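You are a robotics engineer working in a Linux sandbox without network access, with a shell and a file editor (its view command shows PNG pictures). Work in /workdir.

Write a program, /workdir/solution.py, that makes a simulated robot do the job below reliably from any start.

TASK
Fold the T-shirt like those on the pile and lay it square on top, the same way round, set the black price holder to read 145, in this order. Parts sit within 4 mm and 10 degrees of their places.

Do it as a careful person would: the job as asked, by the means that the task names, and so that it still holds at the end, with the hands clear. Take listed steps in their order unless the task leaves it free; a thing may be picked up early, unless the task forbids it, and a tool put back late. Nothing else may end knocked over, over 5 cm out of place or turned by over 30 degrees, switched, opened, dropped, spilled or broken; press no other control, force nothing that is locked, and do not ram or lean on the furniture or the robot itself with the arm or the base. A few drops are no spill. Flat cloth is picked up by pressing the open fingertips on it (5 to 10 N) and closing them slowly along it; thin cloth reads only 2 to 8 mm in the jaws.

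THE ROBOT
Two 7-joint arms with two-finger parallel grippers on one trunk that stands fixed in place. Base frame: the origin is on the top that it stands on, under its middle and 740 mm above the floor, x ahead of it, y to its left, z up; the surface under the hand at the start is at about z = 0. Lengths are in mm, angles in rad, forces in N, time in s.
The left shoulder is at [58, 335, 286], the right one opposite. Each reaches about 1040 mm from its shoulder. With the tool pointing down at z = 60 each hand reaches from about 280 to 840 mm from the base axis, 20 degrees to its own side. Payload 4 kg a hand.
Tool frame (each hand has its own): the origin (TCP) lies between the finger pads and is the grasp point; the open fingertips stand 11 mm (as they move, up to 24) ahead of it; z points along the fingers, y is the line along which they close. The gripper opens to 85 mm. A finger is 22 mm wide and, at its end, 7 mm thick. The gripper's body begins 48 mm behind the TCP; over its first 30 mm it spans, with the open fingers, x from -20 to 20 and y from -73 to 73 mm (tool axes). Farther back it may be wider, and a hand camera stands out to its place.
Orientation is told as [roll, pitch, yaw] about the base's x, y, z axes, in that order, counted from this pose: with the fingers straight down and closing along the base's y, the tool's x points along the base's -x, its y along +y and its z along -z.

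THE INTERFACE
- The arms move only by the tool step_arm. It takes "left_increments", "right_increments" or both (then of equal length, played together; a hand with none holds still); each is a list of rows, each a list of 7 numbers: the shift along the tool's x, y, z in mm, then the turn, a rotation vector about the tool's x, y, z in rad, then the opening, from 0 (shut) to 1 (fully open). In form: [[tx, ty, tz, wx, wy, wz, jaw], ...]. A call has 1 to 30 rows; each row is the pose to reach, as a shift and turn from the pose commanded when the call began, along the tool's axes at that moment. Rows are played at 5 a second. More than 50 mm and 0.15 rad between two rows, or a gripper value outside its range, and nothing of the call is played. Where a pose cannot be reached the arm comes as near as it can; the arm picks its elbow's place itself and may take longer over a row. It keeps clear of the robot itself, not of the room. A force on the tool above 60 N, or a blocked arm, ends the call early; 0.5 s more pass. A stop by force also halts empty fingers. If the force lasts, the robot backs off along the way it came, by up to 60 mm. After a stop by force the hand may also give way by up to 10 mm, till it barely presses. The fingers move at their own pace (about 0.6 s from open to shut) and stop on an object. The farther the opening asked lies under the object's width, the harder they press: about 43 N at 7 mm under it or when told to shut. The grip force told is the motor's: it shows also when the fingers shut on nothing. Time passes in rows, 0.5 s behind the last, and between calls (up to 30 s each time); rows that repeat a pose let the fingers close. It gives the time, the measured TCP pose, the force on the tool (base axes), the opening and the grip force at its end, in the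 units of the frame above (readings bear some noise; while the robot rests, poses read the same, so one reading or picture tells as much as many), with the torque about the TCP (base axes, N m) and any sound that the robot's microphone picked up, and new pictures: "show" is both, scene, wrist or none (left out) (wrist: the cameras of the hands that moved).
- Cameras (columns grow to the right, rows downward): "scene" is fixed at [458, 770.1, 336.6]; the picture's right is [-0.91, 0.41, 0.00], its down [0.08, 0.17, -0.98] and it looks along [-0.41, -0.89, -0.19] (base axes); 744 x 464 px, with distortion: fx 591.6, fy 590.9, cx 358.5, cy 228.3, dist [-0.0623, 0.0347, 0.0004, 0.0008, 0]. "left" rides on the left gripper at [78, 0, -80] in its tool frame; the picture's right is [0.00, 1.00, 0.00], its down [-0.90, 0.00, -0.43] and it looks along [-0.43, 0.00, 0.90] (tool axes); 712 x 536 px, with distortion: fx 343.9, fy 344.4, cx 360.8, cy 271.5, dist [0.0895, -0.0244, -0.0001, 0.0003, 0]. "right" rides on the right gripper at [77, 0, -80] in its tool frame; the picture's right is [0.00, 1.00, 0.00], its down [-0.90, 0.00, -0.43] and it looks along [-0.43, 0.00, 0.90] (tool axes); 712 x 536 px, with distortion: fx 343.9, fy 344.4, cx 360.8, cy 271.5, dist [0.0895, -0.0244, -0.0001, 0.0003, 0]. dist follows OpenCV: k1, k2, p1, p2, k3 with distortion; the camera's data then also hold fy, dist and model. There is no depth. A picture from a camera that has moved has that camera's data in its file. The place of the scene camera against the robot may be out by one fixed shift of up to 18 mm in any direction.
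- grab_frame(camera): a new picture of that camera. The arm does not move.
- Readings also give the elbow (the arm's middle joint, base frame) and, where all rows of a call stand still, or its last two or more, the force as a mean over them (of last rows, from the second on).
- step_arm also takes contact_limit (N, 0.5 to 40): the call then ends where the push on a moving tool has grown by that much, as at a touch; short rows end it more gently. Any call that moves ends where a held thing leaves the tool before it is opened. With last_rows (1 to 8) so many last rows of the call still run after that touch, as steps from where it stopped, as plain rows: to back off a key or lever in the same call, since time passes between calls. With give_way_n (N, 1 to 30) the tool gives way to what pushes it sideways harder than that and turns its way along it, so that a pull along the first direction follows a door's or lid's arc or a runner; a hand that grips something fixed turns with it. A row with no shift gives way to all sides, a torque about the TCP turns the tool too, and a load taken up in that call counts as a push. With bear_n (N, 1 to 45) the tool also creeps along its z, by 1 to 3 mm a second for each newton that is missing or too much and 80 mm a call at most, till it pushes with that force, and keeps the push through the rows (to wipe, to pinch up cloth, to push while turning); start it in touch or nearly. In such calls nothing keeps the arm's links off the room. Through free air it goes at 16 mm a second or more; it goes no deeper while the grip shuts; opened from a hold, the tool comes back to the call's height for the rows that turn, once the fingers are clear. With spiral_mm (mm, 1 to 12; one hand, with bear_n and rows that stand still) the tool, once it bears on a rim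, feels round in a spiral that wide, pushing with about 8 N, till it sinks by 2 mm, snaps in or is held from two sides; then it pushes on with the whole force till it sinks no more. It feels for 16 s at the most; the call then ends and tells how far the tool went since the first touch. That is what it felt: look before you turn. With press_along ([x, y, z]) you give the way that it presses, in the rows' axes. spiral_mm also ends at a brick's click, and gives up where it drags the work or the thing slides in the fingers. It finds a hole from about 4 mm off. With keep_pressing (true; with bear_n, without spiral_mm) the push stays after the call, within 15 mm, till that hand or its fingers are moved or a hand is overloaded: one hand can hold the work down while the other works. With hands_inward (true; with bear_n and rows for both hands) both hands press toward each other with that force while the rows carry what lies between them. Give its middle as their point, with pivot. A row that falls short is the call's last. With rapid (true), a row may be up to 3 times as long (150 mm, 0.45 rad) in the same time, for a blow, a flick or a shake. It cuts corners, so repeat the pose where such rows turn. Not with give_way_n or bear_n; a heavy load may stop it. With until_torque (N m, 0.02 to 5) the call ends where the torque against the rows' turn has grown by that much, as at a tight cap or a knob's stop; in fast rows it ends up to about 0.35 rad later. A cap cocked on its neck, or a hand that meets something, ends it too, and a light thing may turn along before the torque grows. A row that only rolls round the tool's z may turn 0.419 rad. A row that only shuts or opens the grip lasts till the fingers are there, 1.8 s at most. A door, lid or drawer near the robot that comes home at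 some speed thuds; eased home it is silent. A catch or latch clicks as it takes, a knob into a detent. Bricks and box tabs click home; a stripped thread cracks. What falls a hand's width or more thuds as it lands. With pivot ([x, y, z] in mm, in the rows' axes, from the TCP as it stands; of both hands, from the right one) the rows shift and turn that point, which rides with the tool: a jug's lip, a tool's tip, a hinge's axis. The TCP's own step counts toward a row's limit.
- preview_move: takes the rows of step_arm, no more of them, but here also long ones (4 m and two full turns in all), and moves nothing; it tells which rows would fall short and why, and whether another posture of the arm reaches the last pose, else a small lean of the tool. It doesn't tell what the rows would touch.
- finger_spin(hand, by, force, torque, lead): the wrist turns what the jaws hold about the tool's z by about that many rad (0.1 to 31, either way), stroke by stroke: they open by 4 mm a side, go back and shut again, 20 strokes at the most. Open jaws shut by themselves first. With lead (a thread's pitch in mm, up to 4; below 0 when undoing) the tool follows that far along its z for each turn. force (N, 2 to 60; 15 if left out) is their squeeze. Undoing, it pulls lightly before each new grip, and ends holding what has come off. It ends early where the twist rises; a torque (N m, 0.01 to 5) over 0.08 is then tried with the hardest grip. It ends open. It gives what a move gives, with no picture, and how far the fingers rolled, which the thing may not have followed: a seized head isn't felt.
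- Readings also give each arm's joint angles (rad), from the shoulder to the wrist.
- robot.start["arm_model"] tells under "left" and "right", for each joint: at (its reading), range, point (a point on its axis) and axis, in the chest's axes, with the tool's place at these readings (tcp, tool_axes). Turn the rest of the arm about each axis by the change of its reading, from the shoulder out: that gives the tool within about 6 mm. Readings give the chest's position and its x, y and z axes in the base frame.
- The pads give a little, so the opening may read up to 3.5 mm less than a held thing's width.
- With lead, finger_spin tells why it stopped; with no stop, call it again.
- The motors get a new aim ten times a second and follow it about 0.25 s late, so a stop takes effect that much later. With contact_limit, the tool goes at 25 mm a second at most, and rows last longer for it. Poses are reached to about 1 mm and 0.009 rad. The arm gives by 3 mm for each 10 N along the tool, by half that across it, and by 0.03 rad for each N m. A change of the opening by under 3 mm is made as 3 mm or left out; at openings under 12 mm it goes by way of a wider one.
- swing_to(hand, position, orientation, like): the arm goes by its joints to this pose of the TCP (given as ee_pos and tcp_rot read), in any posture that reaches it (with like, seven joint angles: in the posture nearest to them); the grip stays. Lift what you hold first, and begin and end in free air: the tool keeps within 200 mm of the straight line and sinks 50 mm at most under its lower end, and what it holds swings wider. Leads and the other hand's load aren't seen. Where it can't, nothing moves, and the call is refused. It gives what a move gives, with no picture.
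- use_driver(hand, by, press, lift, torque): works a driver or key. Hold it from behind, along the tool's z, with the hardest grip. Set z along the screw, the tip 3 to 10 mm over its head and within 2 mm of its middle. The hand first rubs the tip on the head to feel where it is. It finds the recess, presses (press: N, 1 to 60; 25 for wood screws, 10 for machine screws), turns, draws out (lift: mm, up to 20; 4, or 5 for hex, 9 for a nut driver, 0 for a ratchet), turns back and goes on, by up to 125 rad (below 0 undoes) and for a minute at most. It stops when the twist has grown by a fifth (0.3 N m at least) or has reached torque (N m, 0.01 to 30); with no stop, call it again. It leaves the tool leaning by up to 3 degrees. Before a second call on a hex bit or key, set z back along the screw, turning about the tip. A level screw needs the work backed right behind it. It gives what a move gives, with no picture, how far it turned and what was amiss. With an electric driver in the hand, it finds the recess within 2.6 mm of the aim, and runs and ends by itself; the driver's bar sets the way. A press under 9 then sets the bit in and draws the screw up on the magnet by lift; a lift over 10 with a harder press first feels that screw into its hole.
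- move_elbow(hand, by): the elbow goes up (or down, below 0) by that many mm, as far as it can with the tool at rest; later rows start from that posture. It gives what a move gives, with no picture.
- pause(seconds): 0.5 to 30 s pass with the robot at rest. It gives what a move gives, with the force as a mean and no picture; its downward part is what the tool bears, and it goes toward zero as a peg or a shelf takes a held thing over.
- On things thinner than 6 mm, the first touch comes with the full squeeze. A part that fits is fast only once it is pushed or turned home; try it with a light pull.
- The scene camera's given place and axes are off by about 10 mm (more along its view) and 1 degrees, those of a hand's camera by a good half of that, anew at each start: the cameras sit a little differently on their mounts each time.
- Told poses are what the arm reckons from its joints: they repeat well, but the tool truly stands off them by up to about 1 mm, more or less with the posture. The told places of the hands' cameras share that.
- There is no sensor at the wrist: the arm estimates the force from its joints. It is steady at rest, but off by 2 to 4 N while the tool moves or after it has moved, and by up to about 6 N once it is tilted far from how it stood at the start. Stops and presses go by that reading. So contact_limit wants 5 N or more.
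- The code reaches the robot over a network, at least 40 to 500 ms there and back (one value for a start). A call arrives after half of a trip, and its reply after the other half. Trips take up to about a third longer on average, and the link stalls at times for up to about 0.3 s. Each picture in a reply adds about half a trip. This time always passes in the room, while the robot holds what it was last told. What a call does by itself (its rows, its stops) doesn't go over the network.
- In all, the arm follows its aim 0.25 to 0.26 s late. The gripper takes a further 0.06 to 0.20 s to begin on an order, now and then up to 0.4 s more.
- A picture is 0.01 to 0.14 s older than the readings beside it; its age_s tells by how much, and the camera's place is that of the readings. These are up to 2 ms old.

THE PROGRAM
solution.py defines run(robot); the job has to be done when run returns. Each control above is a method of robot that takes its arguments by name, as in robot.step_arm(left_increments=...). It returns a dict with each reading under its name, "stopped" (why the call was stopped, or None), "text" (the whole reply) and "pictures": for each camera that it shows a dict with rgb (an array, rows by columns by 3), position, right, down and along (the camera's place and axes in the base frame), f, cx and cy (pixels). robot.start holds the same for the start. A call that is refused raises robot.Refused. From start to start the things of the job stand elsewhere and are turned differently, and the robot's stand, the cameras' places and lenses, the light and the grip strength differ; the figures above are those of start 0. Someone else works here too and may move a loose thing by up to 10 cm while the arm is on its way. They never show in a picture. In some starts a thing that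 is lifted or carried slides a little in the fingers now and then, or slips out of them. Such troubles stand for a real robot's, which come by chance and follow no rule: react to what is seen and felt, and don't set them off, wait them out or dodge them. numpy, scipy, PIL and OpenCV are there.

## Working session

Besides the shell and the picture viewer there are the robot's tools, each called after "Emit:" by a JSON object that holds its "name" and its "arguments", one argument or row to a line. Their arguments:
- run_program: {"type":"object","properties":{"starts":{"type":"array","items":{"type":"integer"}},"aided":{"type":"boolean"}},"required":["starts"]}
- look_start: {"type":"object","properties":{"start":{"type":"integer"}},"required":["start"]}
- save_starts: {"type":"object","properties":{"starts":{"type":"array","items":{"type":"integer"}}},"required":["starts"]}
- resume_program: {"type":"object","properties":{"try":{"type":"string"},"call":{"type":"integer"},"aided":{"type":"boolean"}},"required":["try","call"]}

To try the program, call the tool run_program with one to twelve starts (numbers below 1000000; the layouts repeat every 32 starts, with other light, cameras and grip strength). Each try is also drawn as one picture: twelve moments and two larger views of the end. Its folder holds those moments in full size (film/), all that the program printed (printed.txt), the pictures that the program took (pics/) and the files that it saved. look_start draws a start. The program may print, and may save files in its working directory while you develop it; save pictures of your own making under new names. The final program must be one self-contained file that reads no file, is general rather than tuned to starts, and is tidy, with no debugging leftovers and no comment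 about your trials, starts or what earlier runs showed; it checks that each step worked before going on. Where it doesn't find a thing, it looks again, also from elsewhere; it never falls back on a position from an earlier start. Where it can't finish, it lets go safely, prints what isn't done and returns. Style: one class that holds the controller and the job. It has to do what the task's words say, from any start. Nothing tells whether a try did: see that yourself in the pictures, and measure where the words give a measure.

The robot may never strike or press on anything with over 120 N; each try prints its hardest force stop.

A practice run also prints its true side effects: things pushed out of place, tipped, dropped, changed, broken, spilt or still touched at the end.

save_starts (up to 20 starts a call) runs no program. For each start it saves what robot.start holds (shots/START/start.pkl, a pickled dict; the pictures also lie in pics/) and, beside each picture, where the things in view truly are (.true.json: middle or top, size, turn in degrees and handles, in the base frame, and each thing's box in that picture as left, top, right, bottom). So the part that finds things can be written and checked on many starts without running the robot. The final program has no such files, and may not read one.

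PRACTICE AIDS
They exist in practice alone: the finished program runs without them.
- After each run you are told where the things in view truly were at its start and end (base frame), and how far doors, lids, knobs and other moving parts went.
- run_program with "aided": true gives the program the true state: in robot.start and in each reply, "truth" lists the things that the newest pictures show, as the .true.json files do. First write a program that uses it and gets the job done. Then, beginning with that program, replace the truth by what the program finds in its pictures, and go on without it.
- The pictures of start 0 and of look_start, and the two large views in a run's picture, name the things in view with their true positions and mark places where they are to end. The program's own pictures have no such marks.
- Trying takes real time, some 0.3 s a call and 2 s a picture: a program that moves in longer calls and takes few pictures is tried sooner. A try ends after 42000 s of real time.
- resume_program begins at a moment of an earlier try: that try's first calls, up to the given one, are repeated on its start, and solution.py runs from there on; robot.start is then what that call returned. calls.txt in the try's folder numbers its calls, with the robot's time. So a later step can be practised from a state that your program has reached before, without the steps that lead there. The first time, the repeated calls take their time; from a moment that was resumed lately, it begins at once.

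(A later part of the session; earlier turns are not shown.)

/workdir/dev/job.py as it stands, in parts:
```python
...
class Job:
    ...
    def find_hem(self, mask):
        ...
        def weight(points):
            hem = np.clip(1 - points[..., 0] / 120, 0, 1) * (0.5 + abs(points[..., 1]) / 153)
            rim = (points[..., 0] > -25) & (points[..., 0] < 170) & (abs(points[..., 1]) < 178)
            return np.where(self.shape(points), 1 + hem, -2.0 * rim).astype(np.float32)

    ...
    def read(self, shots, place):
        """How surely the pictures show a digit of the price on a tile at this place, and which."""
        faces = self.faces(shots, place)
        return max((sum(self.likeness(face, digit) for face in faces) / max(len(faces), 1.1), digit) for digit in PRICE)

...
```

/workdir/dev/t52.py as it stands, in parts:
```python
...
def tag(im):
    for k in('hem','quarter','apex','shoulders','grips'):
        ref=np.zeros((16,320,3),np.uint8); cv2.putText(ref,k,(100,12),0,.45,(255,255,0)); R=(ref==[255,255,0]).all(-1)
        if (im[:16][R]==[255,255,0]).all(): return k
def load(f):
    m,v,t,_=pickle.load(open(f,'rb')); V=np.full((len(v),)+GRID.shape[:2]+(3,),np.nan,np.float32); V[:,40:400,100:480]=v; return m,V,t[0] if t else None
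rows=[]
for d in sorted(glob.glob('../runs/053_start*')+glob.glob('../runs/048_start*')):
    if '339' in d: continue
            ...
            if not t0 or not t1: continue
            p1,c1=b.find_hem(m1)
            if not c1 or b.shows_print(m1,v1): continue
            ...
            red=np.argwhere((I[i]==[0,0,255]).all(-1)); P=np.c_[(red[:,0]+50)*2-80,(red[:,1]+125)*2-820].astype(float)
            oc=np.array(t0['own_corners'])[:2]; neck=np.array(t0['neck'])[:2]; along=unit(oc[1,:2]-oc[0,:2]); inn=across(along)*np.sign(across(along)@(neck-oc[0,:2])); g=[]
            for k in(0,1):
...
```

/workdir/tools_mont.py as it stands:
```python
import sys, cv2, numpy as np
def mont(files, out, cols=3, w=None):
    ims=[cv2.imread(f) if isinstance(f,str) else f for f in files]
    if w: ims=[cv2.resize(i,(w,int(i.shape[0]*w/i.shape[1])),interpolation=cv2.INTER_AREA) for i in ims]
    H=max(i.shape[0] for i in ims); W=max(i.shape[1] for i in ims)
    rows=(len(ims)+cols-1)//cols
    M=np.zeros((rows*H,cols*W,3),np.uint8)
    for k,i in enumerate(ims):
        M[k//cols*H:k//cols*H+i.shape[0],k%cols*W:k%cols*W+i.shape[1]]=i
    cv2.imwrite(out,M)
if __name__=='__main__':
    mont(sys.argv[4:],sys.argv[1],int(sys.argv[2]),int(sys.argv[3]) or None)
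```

Emit:
{"name": "run_program", "arguments": {
  "starts": [339,352,353,354,356,357,358,359,360,361,362,373],
  "aided": true
}}

```text
start 339: the program ran to its end; ended at 452 s after 142 calls; force stops 0; side effects: none; picture: runs/054_start339/film.png
truly, at the start (base frame, mm): blue t-shirt middle [318.0, -203.0, 32.0], its own corners (two of the hem, then the upper outer ends) [[314.0, -124.0, 1.0], [323.0, -196.0, 1.0], [220.0, -252.0, 1.0], [395.0, -148.0, 1.0]], the middle of its top edge [296.0, -287.0, 5.0], 20% lying open; price holder middle [263.0, -605.0, 17.0], turned -160.0 degrees; number tile middle [427.0, -517.0, 35.0], turned 94.0 degrees; number tile middle [370.0, -561.0, 35.0], turned 94.0 degrees; number tile middle [433.0, -597.0, 35.0], turned 94.0 degrees; number board middle [355.0, -562.0, 8.0], turned 94.0 degrees; folded t-shirt middle [394.0, 60.0, 58.0], turned 98.0 degrees; folded t-shirt middle [398.0, 60.0, 37.0], turned 99.0 degrees; shirt board middle [392.0, 62.0, 3.0], turned 98.0 degrees; facecloth middle [154.0, -730.0, 24.0], its own corners [[175.0, -798.0, 18.0], [119.0, -743.0, 3.0], [85.0, -780.0, 9.0], [270.0, -663.0, 13.0]], 21% lying open
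truly, at the end (base frame, mm): blue t-shirt middle [379.0, -280.0, 6.0], its own corners (two of the hem, then the upper outer ends) [[165.0, -417.0, 2.0], [156.0, -164.0, 9.0], [514.0, -113.0, 3.0], [512.0, -436.0, 4.0]], the middle of its top edge [563.0, -291.0, 5.0], 83% lying open; price holder middle [263.0, -605.0, 17.0], turned -160.0 degrees; number tile middle [427.0, -517.0, 35.0], turned 94.0 degrees; number tile middle [370.0, -561.0, 35.0], turned 94.0 degrees; number tile middle [433.0, -597.0, 35.0], turned 94.0 degrees; folded t-shirt middle [394.0, 60.0, 58.0], turned 98.0 degrees; folded t-shirt middle [398.0, 60.0, 37.0], turned 99.0 degrees; number board middle [355.0, -562.0, 8.0], turned 94.0 degrees

start 352: the program ran to its end; ended at 412 s after 144 calls; force stops 0; side effects: none; picture: runs/054_start352/film.png
truly, at the start (base frame, mm): blue t-shirt middle [204.0, -200.0, 35.0], its own corners (two of the hem, then the upper outer ends) [[248.0, -207.0, 1.0], [198.0, -227.0, 2.0], [88.0, -209.0, 1.0], [244.0, -142.0, 1.0]], the middle of its top edge [175.0, -199.0, 56.0], 18% lying open; price holder middle [205.0, 76.0, 18.0], turned 169.0 degrees; number tile middle [63.0, 117.0, 35.0], turned -91.0 degrees; number tile middle [124.0, 157.0, 35.0], turned -91.0 degrees; number tile middle [64.0, 197.0, 35.0], turned -91.0 degrees; facecloth middle [346.0, 330.0, 24.0], its own corners [[325.0, 398.0, 18.0], [381.0, 343.0, 3.0], [414.0, 380.0, 9.0], [230.0, 263.0, 13.0]], 21% lying open; orange round plug middle [629.0, 55.0, 12.0], turned -90.0 degrees; green narrow plug middle [627.0, 116.0, 12.0], turned -90.0 degrees; first lead board middle [606.0, 130.0, 3.0], turned -90.0 degrees; blue narrow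 plug middle [627.0, 177.0, 12.0], turned -90.0 degrees
truly, at the end (base frame, mm): blue t-shirt middle [484.0, -174.0, 5.0], its own corners (two of the hem, then the upper outer ends) [[701.0, -74.0, 10.0], [662.0, -295.0, 6.0], [330.0, -304.0, 14.0], [419.0, -34.0, 4.0]], the middle of its top edge [289.0, -145.0, 2.0], 84% lying open; price holder middle [205.0, 76.0, 18.0], turned 169.0 degrees; number tile middle [63.0, 117.0, 35.0], turned -91.0 degrees; number tile middle [124.0, 157.0, 35.0], turned -91.0 degrees; number tile middle [64.0, 197.0, 35.0], turned -91.0 degrees

start 353: the program ran to its end; ended at 326 s after 122 calls; force stops 0; side effects: none; picture: runs/054_start353/film.png
truly, at the start (base frame, mm): blue t-shirt middle [322.0, -200.0, 35.0], its own corners (two of the hem, then the upper outer ends) [[366.0, -207.0, 1.0], [316.0, -227.0, 2.0], [206.0, -210.0, 1.0], [362.0, -142.0, 1.0]], the middle of its top edge [292.0, -199.0, 56.0], 18% lying open; price holder middle [264.0, -480.0, 19.0], turned -119.0 degrees; number tile middle [434.0, -516.0, 35.0], turned 76.0 degrees; number tile middle [366.0, -540.0, 35.0], turned 76.0 degrees; number tile middle [414.0, -594.0, 35.0], turned 76.0 degrees; number board middle [352.0, -536.0, 8.0], turned 76.0 degrees; folded t-shirt middle [328.0, 86.0, 58.0], turned 56.0 degrees; folded t-shirt middle [331.0, 84.0, 37.0], turned 57.0 degrees; folded t-shirt middle [329.0, 88.0, 16.0], turned 56.0 degrees; shirt board middle [328.0, 88.0, 3.0], turned 56.0 degrees
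truly, at the end (base frame, mm): blue t-shirt middle [376.0, -244.0, 4.0], its own corners (two of the hem, then the upper outer ends) [[168.0, -398.0, 2.0], [160.0, -102.0, 2.0], [493.0, -21.0, 14.0], [489.0, -473.0, 10.0]], the middle of its top edge [568.0, -253.0, 1.0], 94% lying open; price holder middle [264.0, -480.0, 19.0], turned -119.0 degrees; number tile middle [434.0, -516.0, 35.0], turned 76.0 degrees; number tile middle [366.0, -540.0, 35.0], turned 76.0 degrees; number tile middle [414.0, -594.0, 35.0], turned 76.0 degrees; folded t-shirt middle [328.0, 86.0, 58.0], turned 56.0 degrees; folded t-shirt middle [331.0, 84.0, 37.0], turned 57.0 degrees

start 354: the program ran to its end; ended at 315 s after 110 calls; force stops 0; side effects: none; picture: runs/054_start354/film.png
truly, at the start (base frame, mm): blue t-shirt middle [296.0, -200.0, 35.0], its own corners (two of the hem, then the upper outer ends) [[252.0, -193.0, 1.0], [302.0, -173.0, 2.0], [412.0, -191.0, 1.0], [256.0, -258.0, 1.0]], the middle of its top edge [325.0, -201.0, 56.0], 18% lying open; price holder middle [296.0, -507.0, 18.0], turned -55.0 degrees; number tile middle [453.0, -518.0, 35.0], turned 91.0 degrees; number tile middle [393.0, -559.0, 35.0], turned 91.0 degrees; number tile middle [454.0, -598.0, 35.0], turned 91.0 degrees; number board middle [378.0, -559.0, 8.0], turned 91.0 degrees; folded t-shirt middle [289.0, 84.0, 58.0], turned 112.0 degrees; folded t-shirt middle [292.0, 85.0, 37.0], turned 112.0 degrees; folded t-shirt middle [283.0, 88.0, 16.0], turned 111.0 degrees; shirt board middle [287.0, 85.0, 3.0], turned 112.0 degrees; facecloth middle [154.0, -730.0, 24.0], its own corners [[175.0, -798.0, 18.0], [119.0, -743.0, 3.0], [86.0, -780.0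, 9.0], [270.0, -663.0, 13.0]], 21% lying open
truly, at the end (base frame, mm): blue t-shirt middle [371.0, -209.0, 4.0], its own corners (two of the hem, then the upper outer ends) [[167.0, -361.0, 7.0], [148.0, -73.0, 3.0], [507.0, -54.0, 2.0], [516.0, -383.0, 8.0]], the middle of its top edge [563.0, -197.0, 1.0], 90% lying open; price holder middle [296.0, -507.0, 18.0], turned -55.0 degrees; number tile middle [453.0, -518.0, 35.0], turned 91.0 degrees; number tile middle [393.0, -559.0, 35.0], turned 91.0 degrees; number tile middle [454.0, -598.0, 35.0], turned 91.0 degrees; folded t-shirt middle [289.0, 84.0, 58.0], turned 112.0 degrees; folded t-shirt middle [292.0, 85.0, 37.0], turned 112.0 degrees

start 356: the program ran to its end; ended at 371 s after 118 calls; force stops 0; side effects: none; picture: runs/054_start356/film.png
truly, at the start (base frame, mm): blue t-shirt middle [322.0, -200.0, 35.0], its own corners (two of the hem, then the upper outer ends) [[366.0, -207.0, 1.0], [316.0, -227.0, 2.0], [206.0, -210.0, 1.0], [362.0, -142.0, 1.0]], the middle of its top edge [292.0, -199.0, 56.0], 18% lying open; price holder middle [265.0, -497.0, 17.0], turned 29.0 degrees; number tile middle [448.0, -511.0, 35.0], turned 96.0 degrees; number tile middle [392.0, -557.0, 35.0], turned 96.0 degrees; number tile middle [456.0, -591.0, 35.0], turned 96.0 degrees; number board middle [377.0, -558.0, 8.0], turned 96.0 degrees; folded t-shirt middle [297.0, 65.0, 58.0], turned 77.0 degrees; folded t-shirt middle [300.0, 64.0, 37.0], turned 78.0 degrees; folded t-shirt middle [294.0, 75.0, 16.0], turned 77.0 degrees; shirt board middle [296.0, 67.0, 3.0], turned 77.0 degrees
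truly, at the end (base frame, mm): blue t-shirt middle [374.0, -252.0, 4.0], its own corners (two of the hem, then the upper outer ends) [[157.0, -389.0, 2.0], [165.0, -114.0, 2.0], [507.0, -86.0, 12.0], [512.0, -433.0, 5.0]], the middle of its top edge [564.0, -251.0, 1.0], 88% lying open; price holder middle [265.0, -497.0, 17.0], turned 29.0 degrees; number tile middle [448.0, -511.0, 35.0], turned 96.0 degrees; number tile middle [392.0, -557.0, 35.0], turned 96.0 degrees; number tile middle [456.0, -591.0, 35.0], turned 96.0 degrees; folded t-shirt middle [297.0, 65.0, 58.0], turned 77.0 degrees; folded t-shirt middle [300.0, 64.0, 37.0], turned 78.0 degrees

start 357: the program ran to its end; ended at 334 s after 126 calls; force stops 0; side effects: none; picture: runs/054_start357/film.png
truly, at the start (base frame, mm): blue t-shirt middle [322.0, -200.0, 35.0], its own corners (two of the hem, then the upper outer ends) [[366.0, -207.0, 1.0], [316.0, -227.0, 2.0], [206.0, -210.0, 1.0], [362.0, -142.0, 1.0]], the middle of its top edge [292.0, -199.0, 56.0], 18% lying open; price holder middle [336.0, -494.0, 18.0], turned -70.0 degrees; number tile middle [459.0, -491.0, 35.0], turned 94.0 degrees; number tile middle [402.0, -535.0, 35.0], turned 94.0 degrees; number tile middle [465.0, -571.0, 35.0], turned 94.0 degrees; number board middle [387.0, -537.0, 8.0], turned 94.0 degrees; folded t-shirt middle [375.0, 84.0, 58.0], turned 64.0 degrees; folded t-shirt middle [378.0, 82.0, 37.0], turned 65.0 degrees; folded t-shirt middle [374.0, 85.0, 16.0], turned 63.0 degrees; shirt board middle [374.0, 86.0, 3.0], turned 64.0 degrees
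truly, at the end (base frame, mm): blue t-shirt middle [376.0, -243.0, 4.0], its own corners (two of the hem, then the upper outer ends) [[153.0, -385.0, 5.0], [166.0, -97.0, 2.0], [501.0, -101.0, 16.0], [522.0, -417.0, 2.0]], the middle of its top edge [569.0, -241.0, 0.0], 88% lying open; price holder middle [336.0, -494.0, 18.0], turned -70.0 degrees; number tile middle [459.0, -491.0, 35.0], turned 94.0 degrees; number tile middle [402.0, -535.0, 35.0], turned 94.0 degrees; number tile middle [465.0, -571.0, 35.0], turned 94.0 degrees; folded t-shirt middle [375.0, 84.0, 58.0], turned 64.0 degrees; folded t-shirt middle [378.0, 82.0, 37.0], turned 65.0 degrees; number board middle [387.0, -537.0, 8.0], turned 94.0 degrees

start 358: the program ran to its end; ended at 877 s after 291 calls; force stops 0; side effects: none; picture: runs/054_start358/film.png
truly, at the start (base frame, mm): blue t-shirt middle [300.0, -197.0, 32.0], its own corners (two of the hem, then the upper outer ends) [[304.0, -276.0, 1.0], [295.0, -204.0, 1.0], [398.0, -148.0, 1.0], [223.0, -252.0, 1.0]], the middle of its top edge [322.0, -113.0, 5.0], 20% lying open; price holder middle [271.0, -472.0, 18.0], turned 170.0 degrees; number tile middle [406.0, -509.0, 35.0], turned 83.0 degrees; number tile middle [342.0, -542.0, 35.0], turned 83.0 degrees; number tile middle [397.0, -588.0, 35.0], turned 83.0 degrees; number board middle [327.0, -540.0, 8.0], turned 83.0 degrees; folded t-shirt middle [334.0, 128.0, 58.0], turned 63.0 degrees; folded t-shirt middle [337.0, 126.0, 37.0], turned 64.0 degrees; folded t-shirt middle [334.0, 130.0, 16.0], turned 62.0 degrees; shirt board middle [334.0, 130.0, 3.0], turned 63.0 degrees
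truly, at the end (base frame, mm): blue t-shirt middle [377.0, -240.0, 4.0], its own corners (two of the hem, then the upper outer ends) [[162.0, -390.0, 17.0], [158.0, -100.0, 2.0], [500.0, -28.0, 10.0], [476.0, -462.0, 6.0]], the middle of its top edge [569.0, -236.0, 3.0], 92% lying open; price holder middle [272.0, -480.0, 18.0], turned 178.0 degrees; number tile middle [412.0, -510.0, 35.0], turned 83.0 degrees; number tile middle [342.0, -541.0, 35.0], turned 83.0 degrees; number tile middle [397.0, -588.0, 35.0], turned 83.0 degrees; folded t-shirt middle [334.0, 128.0, 58.0], turned 63.0 degrees

start 359: the program ran to its end; ended at 419 s after 143 calls; force stops 0; side effects: none; picture: runs/054_start359/film.png
truly, at the start (base frame, mm): blue t-shirt middle [296.0, -200.0, 35.0], its own corners (two of the hem, then the upper outer ends) [[252.0, -193.0, 1.0], [302.0, -173.0, 2.0], [412.0, -191.0, 1.0], [256.0, -258.0, 1.0]], the middle of its top edge [325.0, -201.0, 56.0], 18% lying open; price holder middle [270.0, -497.0, 17.0], turned 41.0 degrees; number tile middle [438.0, -508.0, 35.0], turned 95.0 degrees; number tile middle [382.0, -553.0, 35.0], turned 95.0 degrees; number tile middle [445.0, -588.0, 35.0], turned 95.0 degrees; number board middle [367.0, -554.0, 8.0], turned 95.0 degrees; folded t-shirt middle [355.0, 95.0, 58.0], turned 101.0 degrees; folded t-shirt middle [359.0, 95.0, 37.0], turned 102.0 degrees; folded t-shirt middle [348.0, 93.0, 16.0], turned 100.0 degrees; shirt board middle [354.0, 96.0, 3.0], turned 101.0 degrees; facecloth middle [154.0, -730.0, 24.0], its own corners [[175.0, -798.0, 18.0], [119.0, -743.0, 3.0], [86.0, -780.0, 9.0], [270.0, -663.0, 13.0]], 21% lying open
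truly, at the end (base frame, mm): blue t-shirt middle [378.0, -225.0, 4.0], its own corners (two of the hem, then the upper outer ends) [[159.0, -388.0, 2.0], [157.0, -99.0, 11.0], [516.0, -48.0, 1.0], [501.0, -457.0, 8.0]], the middle of its top edge [570.0, -215.0, -2.0], 92% lying open; price holder middle [270.0, -498.0, 17.0], turned 41.0 degrees; number tile middle [438.0, -508.0, 35.0], turned 95.0 degrees; number tile middle [382.0, -553.0, 35.0], turned 95.0 degrees; number tile middle [445.0, -588.0, 35.0], turned 95.0 degrees; folded t-shirt middle [355.0, 95.0, 58.0], turned 101.0 degrees; folded t-shirt middle [359.0, 95.0, 37.0], turned 102.0 degrees

start 360: the program ran to its end; ended at 357 s after 123 calls; force stops 0; side effects: none; picture: runs/054_start360/film.png
truly, at the start (base frame, mm): blue t-shirt middle [318.0, -203.0, 32.0], its own corners (two of the hem, then the upper outer ends) [[314.0, -124.0, 1.0], [323.0, -196.0, 1.0], [220.0, -252.0, 1.0], [395.0, -148.0, 1.0]], the middle of its top edge [296.0, -287.0, 5.0], 20% lying open; price holder middle [272.0, -499.0, 18.0], turned -148.0 degrees; number tile middle [425.0, -520.0, 35.0], turned 91.0 degrees; number tile middle [366.0, -561.0, 35.0], turned 91.0 degrees; number tile middle [427.0, -600.0, 35.0], turned 91.0 degrees; number board middle [351.0, -562.0, 8.0], turned 91.0 degrees; folded t-shirt middle [358.0, 62.0, 58.0], turned 76.0 degrees; folded t-shirt middle [362.0, 61.0, 37.0], turned 77.0 degrees; folded t-shirt middle [356.0, 71.0, 16.0], turned 75.0 degrees; shirt board middle [357.0, 64.0, 3.0], turned 76.0 degrees; facecloth middle [154.0, -730.0, 24.0], its own corners [[175.0, -798.0, 18.0], [119.0, -743.0, 3.0], [85.0, -780.0,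 9.0], [270.0, -663.0, 13.0]], 21% lying open
truly, at the end (base frame, mm): blue t-shirt middle [363.0, -263.0, 4.0], its own corners (two of the hem, then the upper outer ends) [[134.0, -398.0, 2.0], [154.0, -102.0, 2.0], [491.0, -46.0, 5.0], [495.0, -429.0, 6.0]], the middle of its top edge [558.0, -274.0, 2.0], 93% lying open; price holder middle [272.0, -499.0, 18.0], turned -148.0 degrees; number tile middle [425.0, -520.0, 35.0], turned 91.0 degrees; number tile middle [366.0, -561.0, 35.0], turned 91.0 degrees; number tile middle [427.0, -600.0, 35.0], turned 91.0 degrees; folded t-shirt middle [358.0, 62.0, 58.0], turned 76.0 degrees; folded t-shirt middle [362.0, 61.0, 37.0], turned 77.0 degrees; number board middle [351.0, -562.0, 8.0], turned 91.0 degrees

start 361: the program ran to its end; ended at 542 s after 176 calls; force stops 0; side effects: none; picture: runs/054_start361/film.png
truly, at the start (base frame, mm): blue t-shirt middle [300.0, -197.0, 32.0], its own corners (two of the hem, then the upper outer ends) [[304.0, -276.0, 1.0], [295.0, -204.0, 1.0], [398.0, -148.0, 1.0], [223.0, -252.0, 1.0]], the middle of its top edge [322.0, -113.0, 5.0], 20% lying open; price holder middle [283.0, -529.0, 17.0], turned -147.0 degrees; number tile middle [463.0, -514.0, 35.0], turned 87.0 degrees; number tile middle [401.0, -551.0, 35.0], turned 87.0 degrees; number tile middle [459.0, -594.0, 35.0], turned 87.0 degrees; folded t-shirt middle [383.0, 67.0, 58.0], turned 108.0 degrees; folded t-shirt middle [387.0, 67.0, 37.0], turned 109.0 degrees; folded t-shirt middle [377.0, 68.0, 16.0], turned 107.0 degrees; shirt board middle [382.0, 68.0, 3.0], turned 108.0 degrees; number board middle [386.0, -550.0, 8.0], turned 87.0 degrees
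truly, at the end (base frame, mm): blue t-shirt middle [342.0, -223.0, 5.0], its own corners (two of the hem, then the upper outer ends) [[130.0, -377.0, 12.0], [155.0, -119.0, 15.0], [414.0, -78.0, 1.0], [487.0, -377.0, 11.0]], the middle of its top edge [536.0, -201.0, 2.0], 85% lying open; price holder middle [283.0, -529.0, 17.0], turned -147.0 degrees; number tile middle [463.0, -514.0, 35.0], turned 87.0 degrees; number tile middle [401.0, -551.0, 35.0], turned 87.0 degrees; number tile middle [459.0, -594.0, 35.0], turned 87.0 degrees; folded t-shirt middle [383.0, 67.0, 58.0], turned 108.0 degrees; folded t-shirt middle [387.0, 67.0, 37.0], turned 109.0 degrees

start 362: the program ran to its end; ended at 325 s after 120 calls; force stops 0; side effects: none; picture: runs/054_start362/film.png
truly, at the start (base frame, mm): blue t-shirt middle [296.0, -200.0, 35.0], its own corners (two of the hem, then the upper outer ends) [[252.0, -193.0, 1.0], [302.0, -173.0, 2.0], [411.0, -191.0, 1.0], [256.0, -258.0, 1.0]], the middle of its top edge [325.0, -201.0, 56.0], 18% lying open; price holder middle [308.0, -475.0, 17.0], turned 172.0 degrees; number tile middle [459.0, -499.0, 35.0], turned 101.0 degrees; number tile middle [407.0, -550.0, 35.0], turned 101.0 degrees; number tile middle [473.0, -578.0, 35.0], turned 101.0 degrees; number board middle [392.0, -552.0, 8.0], turned 101.0 degrees; folded t-shirt middle [301.0, 140.0, 58.0], turned 79.0 degrees; folded t-shirt middle [304.0, 139.0, 37.0], turned 79.0 degrees; folded t-shirt middle [298.0, 151.0, 16.0], turned 78.0 degrees; shirt board middle [300.0, 142.0, 3.0], turned 78.0 degrees
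truly, at the end (base frame, mm): blue t-shirt middle [372.0, -202.0, 4.0], its own corners (two of the hem, then the upper outer ends) [[162.0, -356.0, 10.0], [144.0, -80.0, 2.0], [479.0, 26.0, 11.0], [487.0, -426.0, 7.0]], the middle of its top edge [569.0, -185.0, 1.0], 92% lying open; price holder middle [308.0, -475.0, 17.0], turned 172.0 degrees; number tile middle [459.0, -499.0, 35.0], turned 101.0 degrees; number tile middle [407.0, -550.0, 35.0], turned 101.0 degrees; number tile middle [473.0, -578.0, 35.0], turned 101.0 degrees; folded t-shirt middle [301.0, 140.0, 58.0], turned 79.0 degrees; folded t-shirt middle [304.0, 139.0, 37.0], turned 79.0 degrees

start 373: the program ran to its end; ended at 400 s after 134 calls; force stops 0; side effects: none; picture: runs/054_start373/film.png
truly, at the start (base frame, mm): blue t-shirt middle [204.0, -200.0, 35.0], its own corners (two of the hem, then the upper outer ends) [[248.0, -207.0, 1.0], [198.0, -227.0, 2.0], [88.0, -209.0, 1.0], [244.0, -142.0, 1.0]], the middle of its top edge [175.0, -199.0, 56.0], 18% lying open; price holder middle [216.0, 141.0, 18.0], turned 139.0 degrees; number tile middle [65.0, 116.0, 35.0], turned -88.0 degrees; number tile middle [124.0, 157.0, 35.0], turned -88.0 degrees; number tile middle [63.0, 195.0, 35.0], turned -88.0 degrees; facecloth middle [346.0, 330.0, 24.0], its own corners [[325.0, 398.0, 18.0], [381.0, 343.0, 3.0], [414.0, 380.0, 9.0], [230.0, 263.0, 13.0]], 21% lying open; orange round plug middle [629.0, 55.0, 12.0], turned -90.0 degrees; green narrow plug middle [627.0, 116.0, 12.0], turned -90.0 degrees; first lead board middle [606.0, 130.0, 3.0], turned -90.0 degrees; blue narrow plug middle [627.0, 177.0, 12.0], turned -90.0 degrees
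truly, at the end (base frame, mm): blue t-shirt middle [476.0, -196.0, 5.0], its own corners (two of the hem, then the upper outer ends) [[679.0, -43.0, 2.0], [691.0, -343.0, 8.0], [399.0, -354.0, 1.0], [393.0, -41.0, 1.0]], the middle of its top edge [280.0, -201.0, 2.0], 89% lying open; price holder middle [216.0, 141.0, 18.0], turned 139.0 degrees; number tile middle [65.0, 116.0, 35.0], turned -88.0 degrees; number tile middle [124.0, 157.0, 35.0], turned -88.0 degrees; number tile middle [63.0, 195.0, 35.0], turned -88.0 degrees
```

```bash
cd /workdir/dev; for d in ../runs/054_start*; do python3 - $d <<'E'
import sys,re
num=lambda l:[float(x) for x in re.findall(r'-?\d+\.?\d*(?:e-?\d+)?',re.sub(r'float\d\d','',l))]
out=[]
for l in open(sys.argv[1]+'/log.txt'):
    if l.startswith('FLAT'): v=num(l); out.append(f'[b{v[-1]:.2f} u{v[3]:.0f} a{v[2]:.1f}]')
    elif l.startswith('DO') and 'grips' not in l: out.append(l.split()[1][:2])
    elif l.startswith('LAID'): out.append('|| '+l.split()[1][0]+l.split()[3])
    elif l.startswith('TRAIL'): out.append('tr')
print(sys.argv[1][-3:],*out)
E
done; cd ..; cat snaps.py | head -30
```

```text
339 ap ap [b0.87 u3 a3.1] he qu [b0.96 u2 a0.0] || T4104
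352 ap ap ap [b0.93 u2 a1.4] he [b0.96 u1 a3.0] || T3705
353 ap [b0.71 u3 a0.0] he qu sh [b0.84 u2 a-0.3] he [b1.00 u2 a-0.0] || T3493
354 ap [b0.90 u5 a-0.1] sh [b0.89 u3 a3.2] he qu [b1.00 u1 a0.1] || T2839
356 ap ap [b0.82 u2 a1.3] he [b0.85 u2 a-0.0] sh [b0.83 u3 a-0.1] he [b1.00 u2 a0.0] || T3443
357 ap ap [b0.84 u2 a1.4] he [b0.94 u1 a0.1] sh [b0.84 u3 a-0.1] he [b1.00 u1 a0.0] || T3107
358 [b0.89 u3 a-1.6] he [b0.86 u2 a-1.3] he [b0.99 u2 a0.0] || T1965 sh [b0.83 u3 a0.1] ap [b0.94 u1 a1.3] sh ap ap [b0.81 u4 a-1.5] he sh [b0.85 u4 a1.6] he [b0.73 u3 a0.1] sh [b0.78 u4 a-0.3] he [b1.01 u2 a-0.0] || T6765
359 ap ap [b0.87 u3 a3.0] he qu [b0.99 u4 a-0.0] sh [b0.89 u3 a1.6] he [b0.87 u3 a1.5] he [b0.99 u3 a0.0] || T3820
360 [b0.87 u3 a3.2] he qu [b1.00 u3 a-0.0] sh [b0.88 u2 a-3.3] he qu [b1.00 u1 a-0.1] || T3020
361 [b0.88 u3 a-1.5] he [b0.83 u2 a-1.3] he [b0.98 u2 a0.0] || T2036 sh [b0.89 u3 a3.0] ap [b0.93 u1 a-0.1] he qu [b0.95 u1 a0.1] || T4532
362 ap [b0.85 u2 a-0.1] he qu [b0.87 u2 a0.2] sh [b0.85 u2 a0.1] he [b0.98 u1 a0.1] || T3102
373 ap ap [b0.87 u4 a3.0] he [b1.00 u1 a3.2] || T3782
import sys,glob,cv2,numpy as np
from tools_mont import mont
run=sys.argv[1]; cols=int(sys.argv[2]); w=int(sys.argv[3]); sel=sys.argv[4:]
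D=sorted(glob.glob(f'/workdir/runs/{run}_start*'),key=lambda d:int(d.split('start')[-1])); ims=[]
for d in D:
    if sel and not sel[0].startswith('-') and d.split('start')[-1] not in sel: continue
    F=sorted(glob.glob(d+'/s[0-9]*.png'))
    if sel and sel[0].startswith('-'): n=-int(sel[0]); F=F[-n:]; ims+=[cv2.imread(f) for f in F]+[np.zeros((320,320,3),np.uint8)]*(n-len(F))
    else: ims+=[cv2.imread(f) for f in F]
mont(ims,'/workdir/view/a.jpg',cols,w)
```

```bash
cd /workdir; python3 snaps.py 054 8 240 358 359 353 362
```

```text
(no output)
```

View /workdir/view/a.jpg

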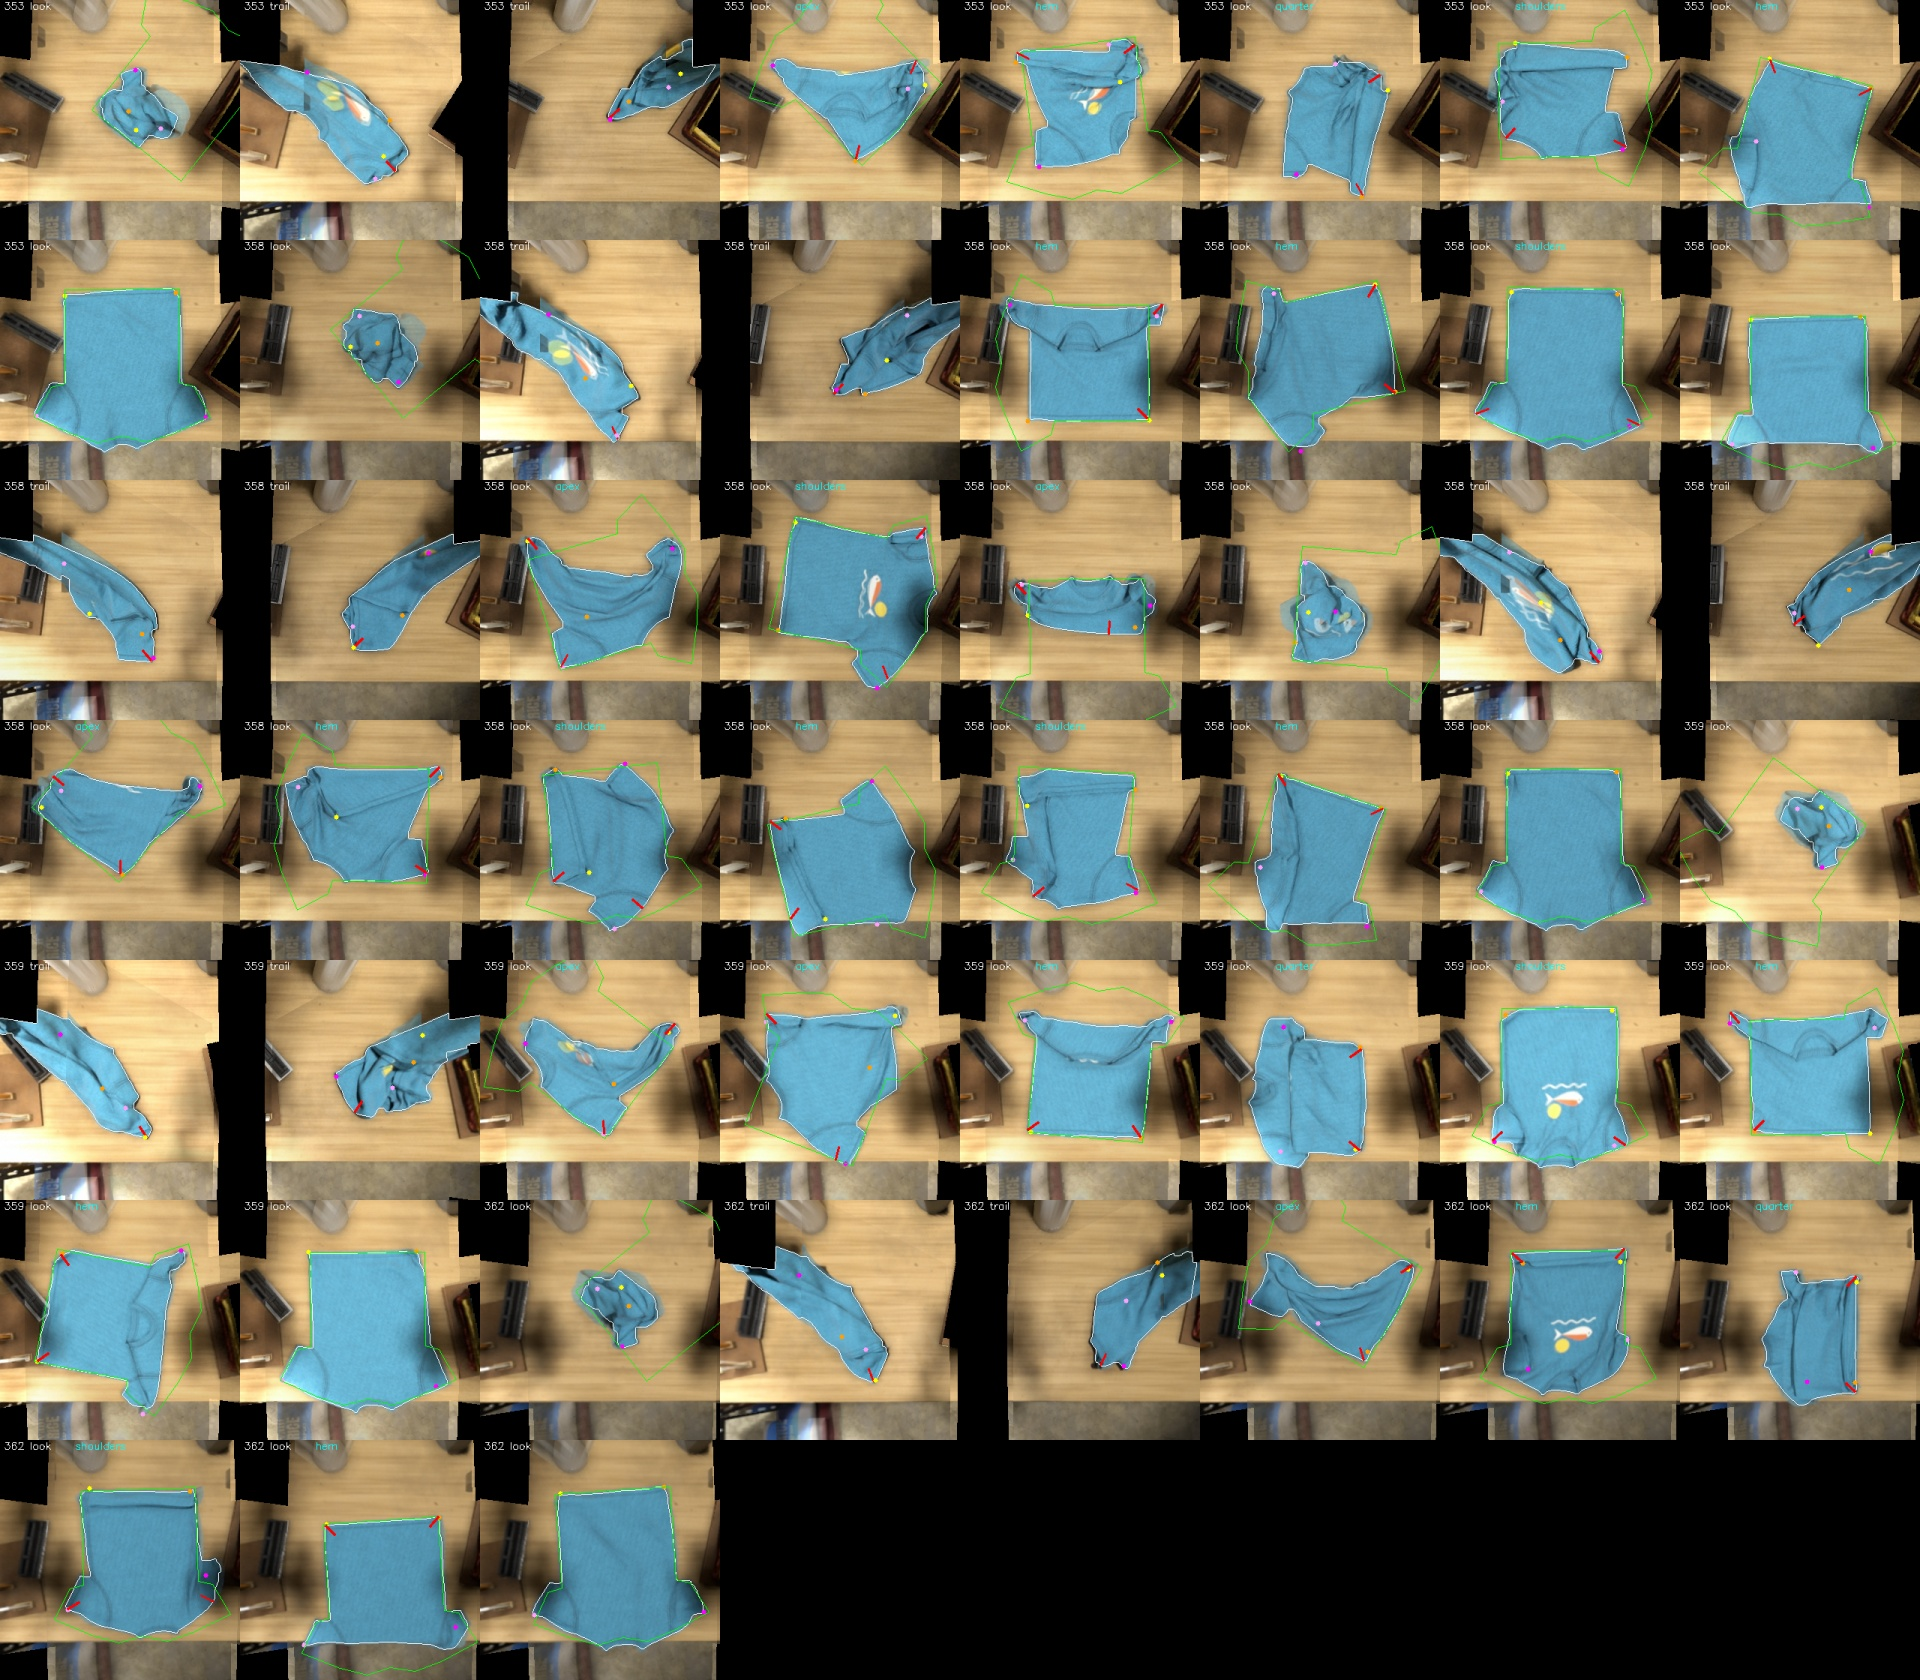

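```bash
cd /workdir/dev; grep -n "DO shoulders" ../runs/054_start358/log.txt; n=$(grep -n "DO shoulders" ../runs/054_start358/log.txt | sed -n 2p | cut -d: -f1); sed -n "$n,$((n+16))p" ../runs/054_start358/log.txt | cut -c1-260
cat > t58.py <<'E'
exec(open('t52.py').read().split('rows=[]')[0])
import inspect,textwrap
D=[]
for d in sorted(glob.glob('../runs/05[34]_start*')+glob.glob('../runs/048_start*')):
    if '053_start339' in d: continue
    F=sorted(glob.glob(d+'/s[0-9]*.png')); G=[tag(cv2.imread(f)) for f in F]
    for f,g in zip(F,G):
        if g in('hem','shoulders','apex'):
            m,v,t,_=pickle.load(open(f[:-3]+'pkl','rb'))
            if t and m.sum()*4>55000: D.append((m,np.array(t[0]['own_corners'])[:2,:2],f))
print(len(D)); src=textwrap.dedent(inspect.getsource(Job.find_hem))
for pen,far in((2,178),(4,178),(6,178),(4,200),(8,200)):
    ns=dict(vars(job)); exec(src.replace('-2.0 * rim',f'-{pen}.0 * rim').replace('< 178',f'< {far}').replace('> -25',f'> {153-far}'),ns); good=bad=miss=0
    for m,oc,f in D:
        p,c=ns['find_hem'](b,m); open_=np.linalg.norm(oc[0]-oc[1])>265
        if c:
            P=np.array([q for q,_ in c]); e=min(np.linalg.norm(P-oc,axis=1).max(),np.linalg.norm(P[::-1]-oc,axis=1).max())
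            if e<70: good+=1
            else: bad+=1
    print(pen,far,'right',good,'wrong',bad)
E
python3 t58.py 2>/dev/null
```

```text
105:DO shoulders
181:DO shoulders
297:DO shoulders
335:DO shoulders
DO shoulders
pick cost 0.1 worst 0.1 l [-1.19,0.0,-0.0] [-1.19,0.0,-0.0] [-1.19,0.0,-0.0] [-0.58,0.0,-0.0] [0.03,0.05,-0.05] [0.63,0.01,-0.05] ; r [0.82,-0.0,0.0] [0.82,-0.0,0.0] [0.79,-0.0,0.0] [1.36,-0.0,0.0] [1.93,-0.0,0.0] [2.5,-0.02,0.06]
[146] step t=420.4 T=3707 l[534,-129,80][-1.19,-0.0,-0.0]F[0,0,-1]g33.2 r[161,-33,80][0.83,-0.0,0.0]F[2,0,1]g34.0  
[147] swin t=423.3 T=3709 r[162,-34,80][0.82,0.0,-0.0]F[1,-1,1]g34.0  
[148] step t=424.8 T=3714 l[534,-128,8][-1.19,-0.0,0.0]F[2,-2,0]g33.2 r[162,-34,9][0.82,0.0,0.01]F[2,-1,1]g34.0  
[149] step t=427.1 T=3733 l[535,-129,1][-1.18,0.0,0.0]F[-1,1,8]g33.5 r[162,-34,4][0.82,-0.0,0.0]F[2,-2,8]g34.5  
[150] step t=434.2 T=3816 l[535,-130,2][-1.19,0.01,-0.0]F[0,-2,7]g6.5 r[162,-34,5][0.82,0.0,0.0]F[4,-2,8]g8.0  
[151] step t=439.1 T=3860 l[398,-54,441][0.64,0.02,-0.04]F[0,-2,-1]g3.2 r[402,-413,445][8.78,-0.03,0.07]F[1,1,0]g3.5  
[152] step t=441.6 T=3881 l[397,-22,440][0.63,0.01,-0.04]F[1,-7,0]g3.2 r[402,-446,446][8.79,-0.02,0.06]F[0,4,0]g4.0 stopped in row 4 (right hand): the force on the tool changed by as much as was asked; the commanded pose now lies on the row's line, as far alon
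SPAN 424.3888785823147
carry cost 8634.8 worst 151.8 l [0.63,-0.03,-0.02] [0.63,-0.0,-0.0] [0.63,-0.0,-0.0] [0.63,-0.0,-0.0] [0.63,-0.0,-0.0] [0.63,-0.0,-0.0] ; r [3.53,3.18,-1.16] [3.81,1.96,0.35] [2.9,0.92,0.38] [2.32,0.29,-0.12] [2.02,0.0,-0.29] [1.9,-0.03,-0.34]
[153] step t=448.5 T=3940 l[326,-22,438][0.63,0.0,-0.04]F[1,-2,0]g3.2 r[328,-443,441][0.92,0.94,-0.32]F[3,1,2]g3.5 stopped in row 24 (right hand): the arm was blocked (upper arm on something outside); the commanded pose is now the measured one the right upper 
[154] step t=453.6 T=3983 l[331,-115,110][0.63,0.0,-0.03]F[0,0,0]g3.2 r[331,-356,111][0.92,-0.0,-0.01]F[2,-1,2]g3.5  stops so far: 1
[155] step t=454.7 T=3991 l[331,-115,110][0.63,0.0,-0.03]F[0,0,0]g34.0 r[332,-356,110][0.92,-0.0,-0.0]F[2,-1,1]g34.5  stops so far: 1
[156] step t=456.0 T=3998 l[332,-115,201][0.63,0.0,0.0]F[0,0,1]g34.0 r[332,-357,201][0.92,0.0,0.0]F[2,-1,0]g34.5  stops so far: 1
[157] step t=461.1 T=4001 l[372,-104,399][1.57,-0.12,0.0]F[0,-1,0]g85.2 r[373,-364,400][-1.58,-0.12,-0.0]F[2,-1,0]g83.5  stops so far: 1
[158] grab t=None T=4002  left
171
2 178 right 86 wrong 26
4 178 right 85 wrong 21
6 178 right 84 wrong 15
4 200 right 87 wrong 18
8 200 right 80 wrong 10
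```

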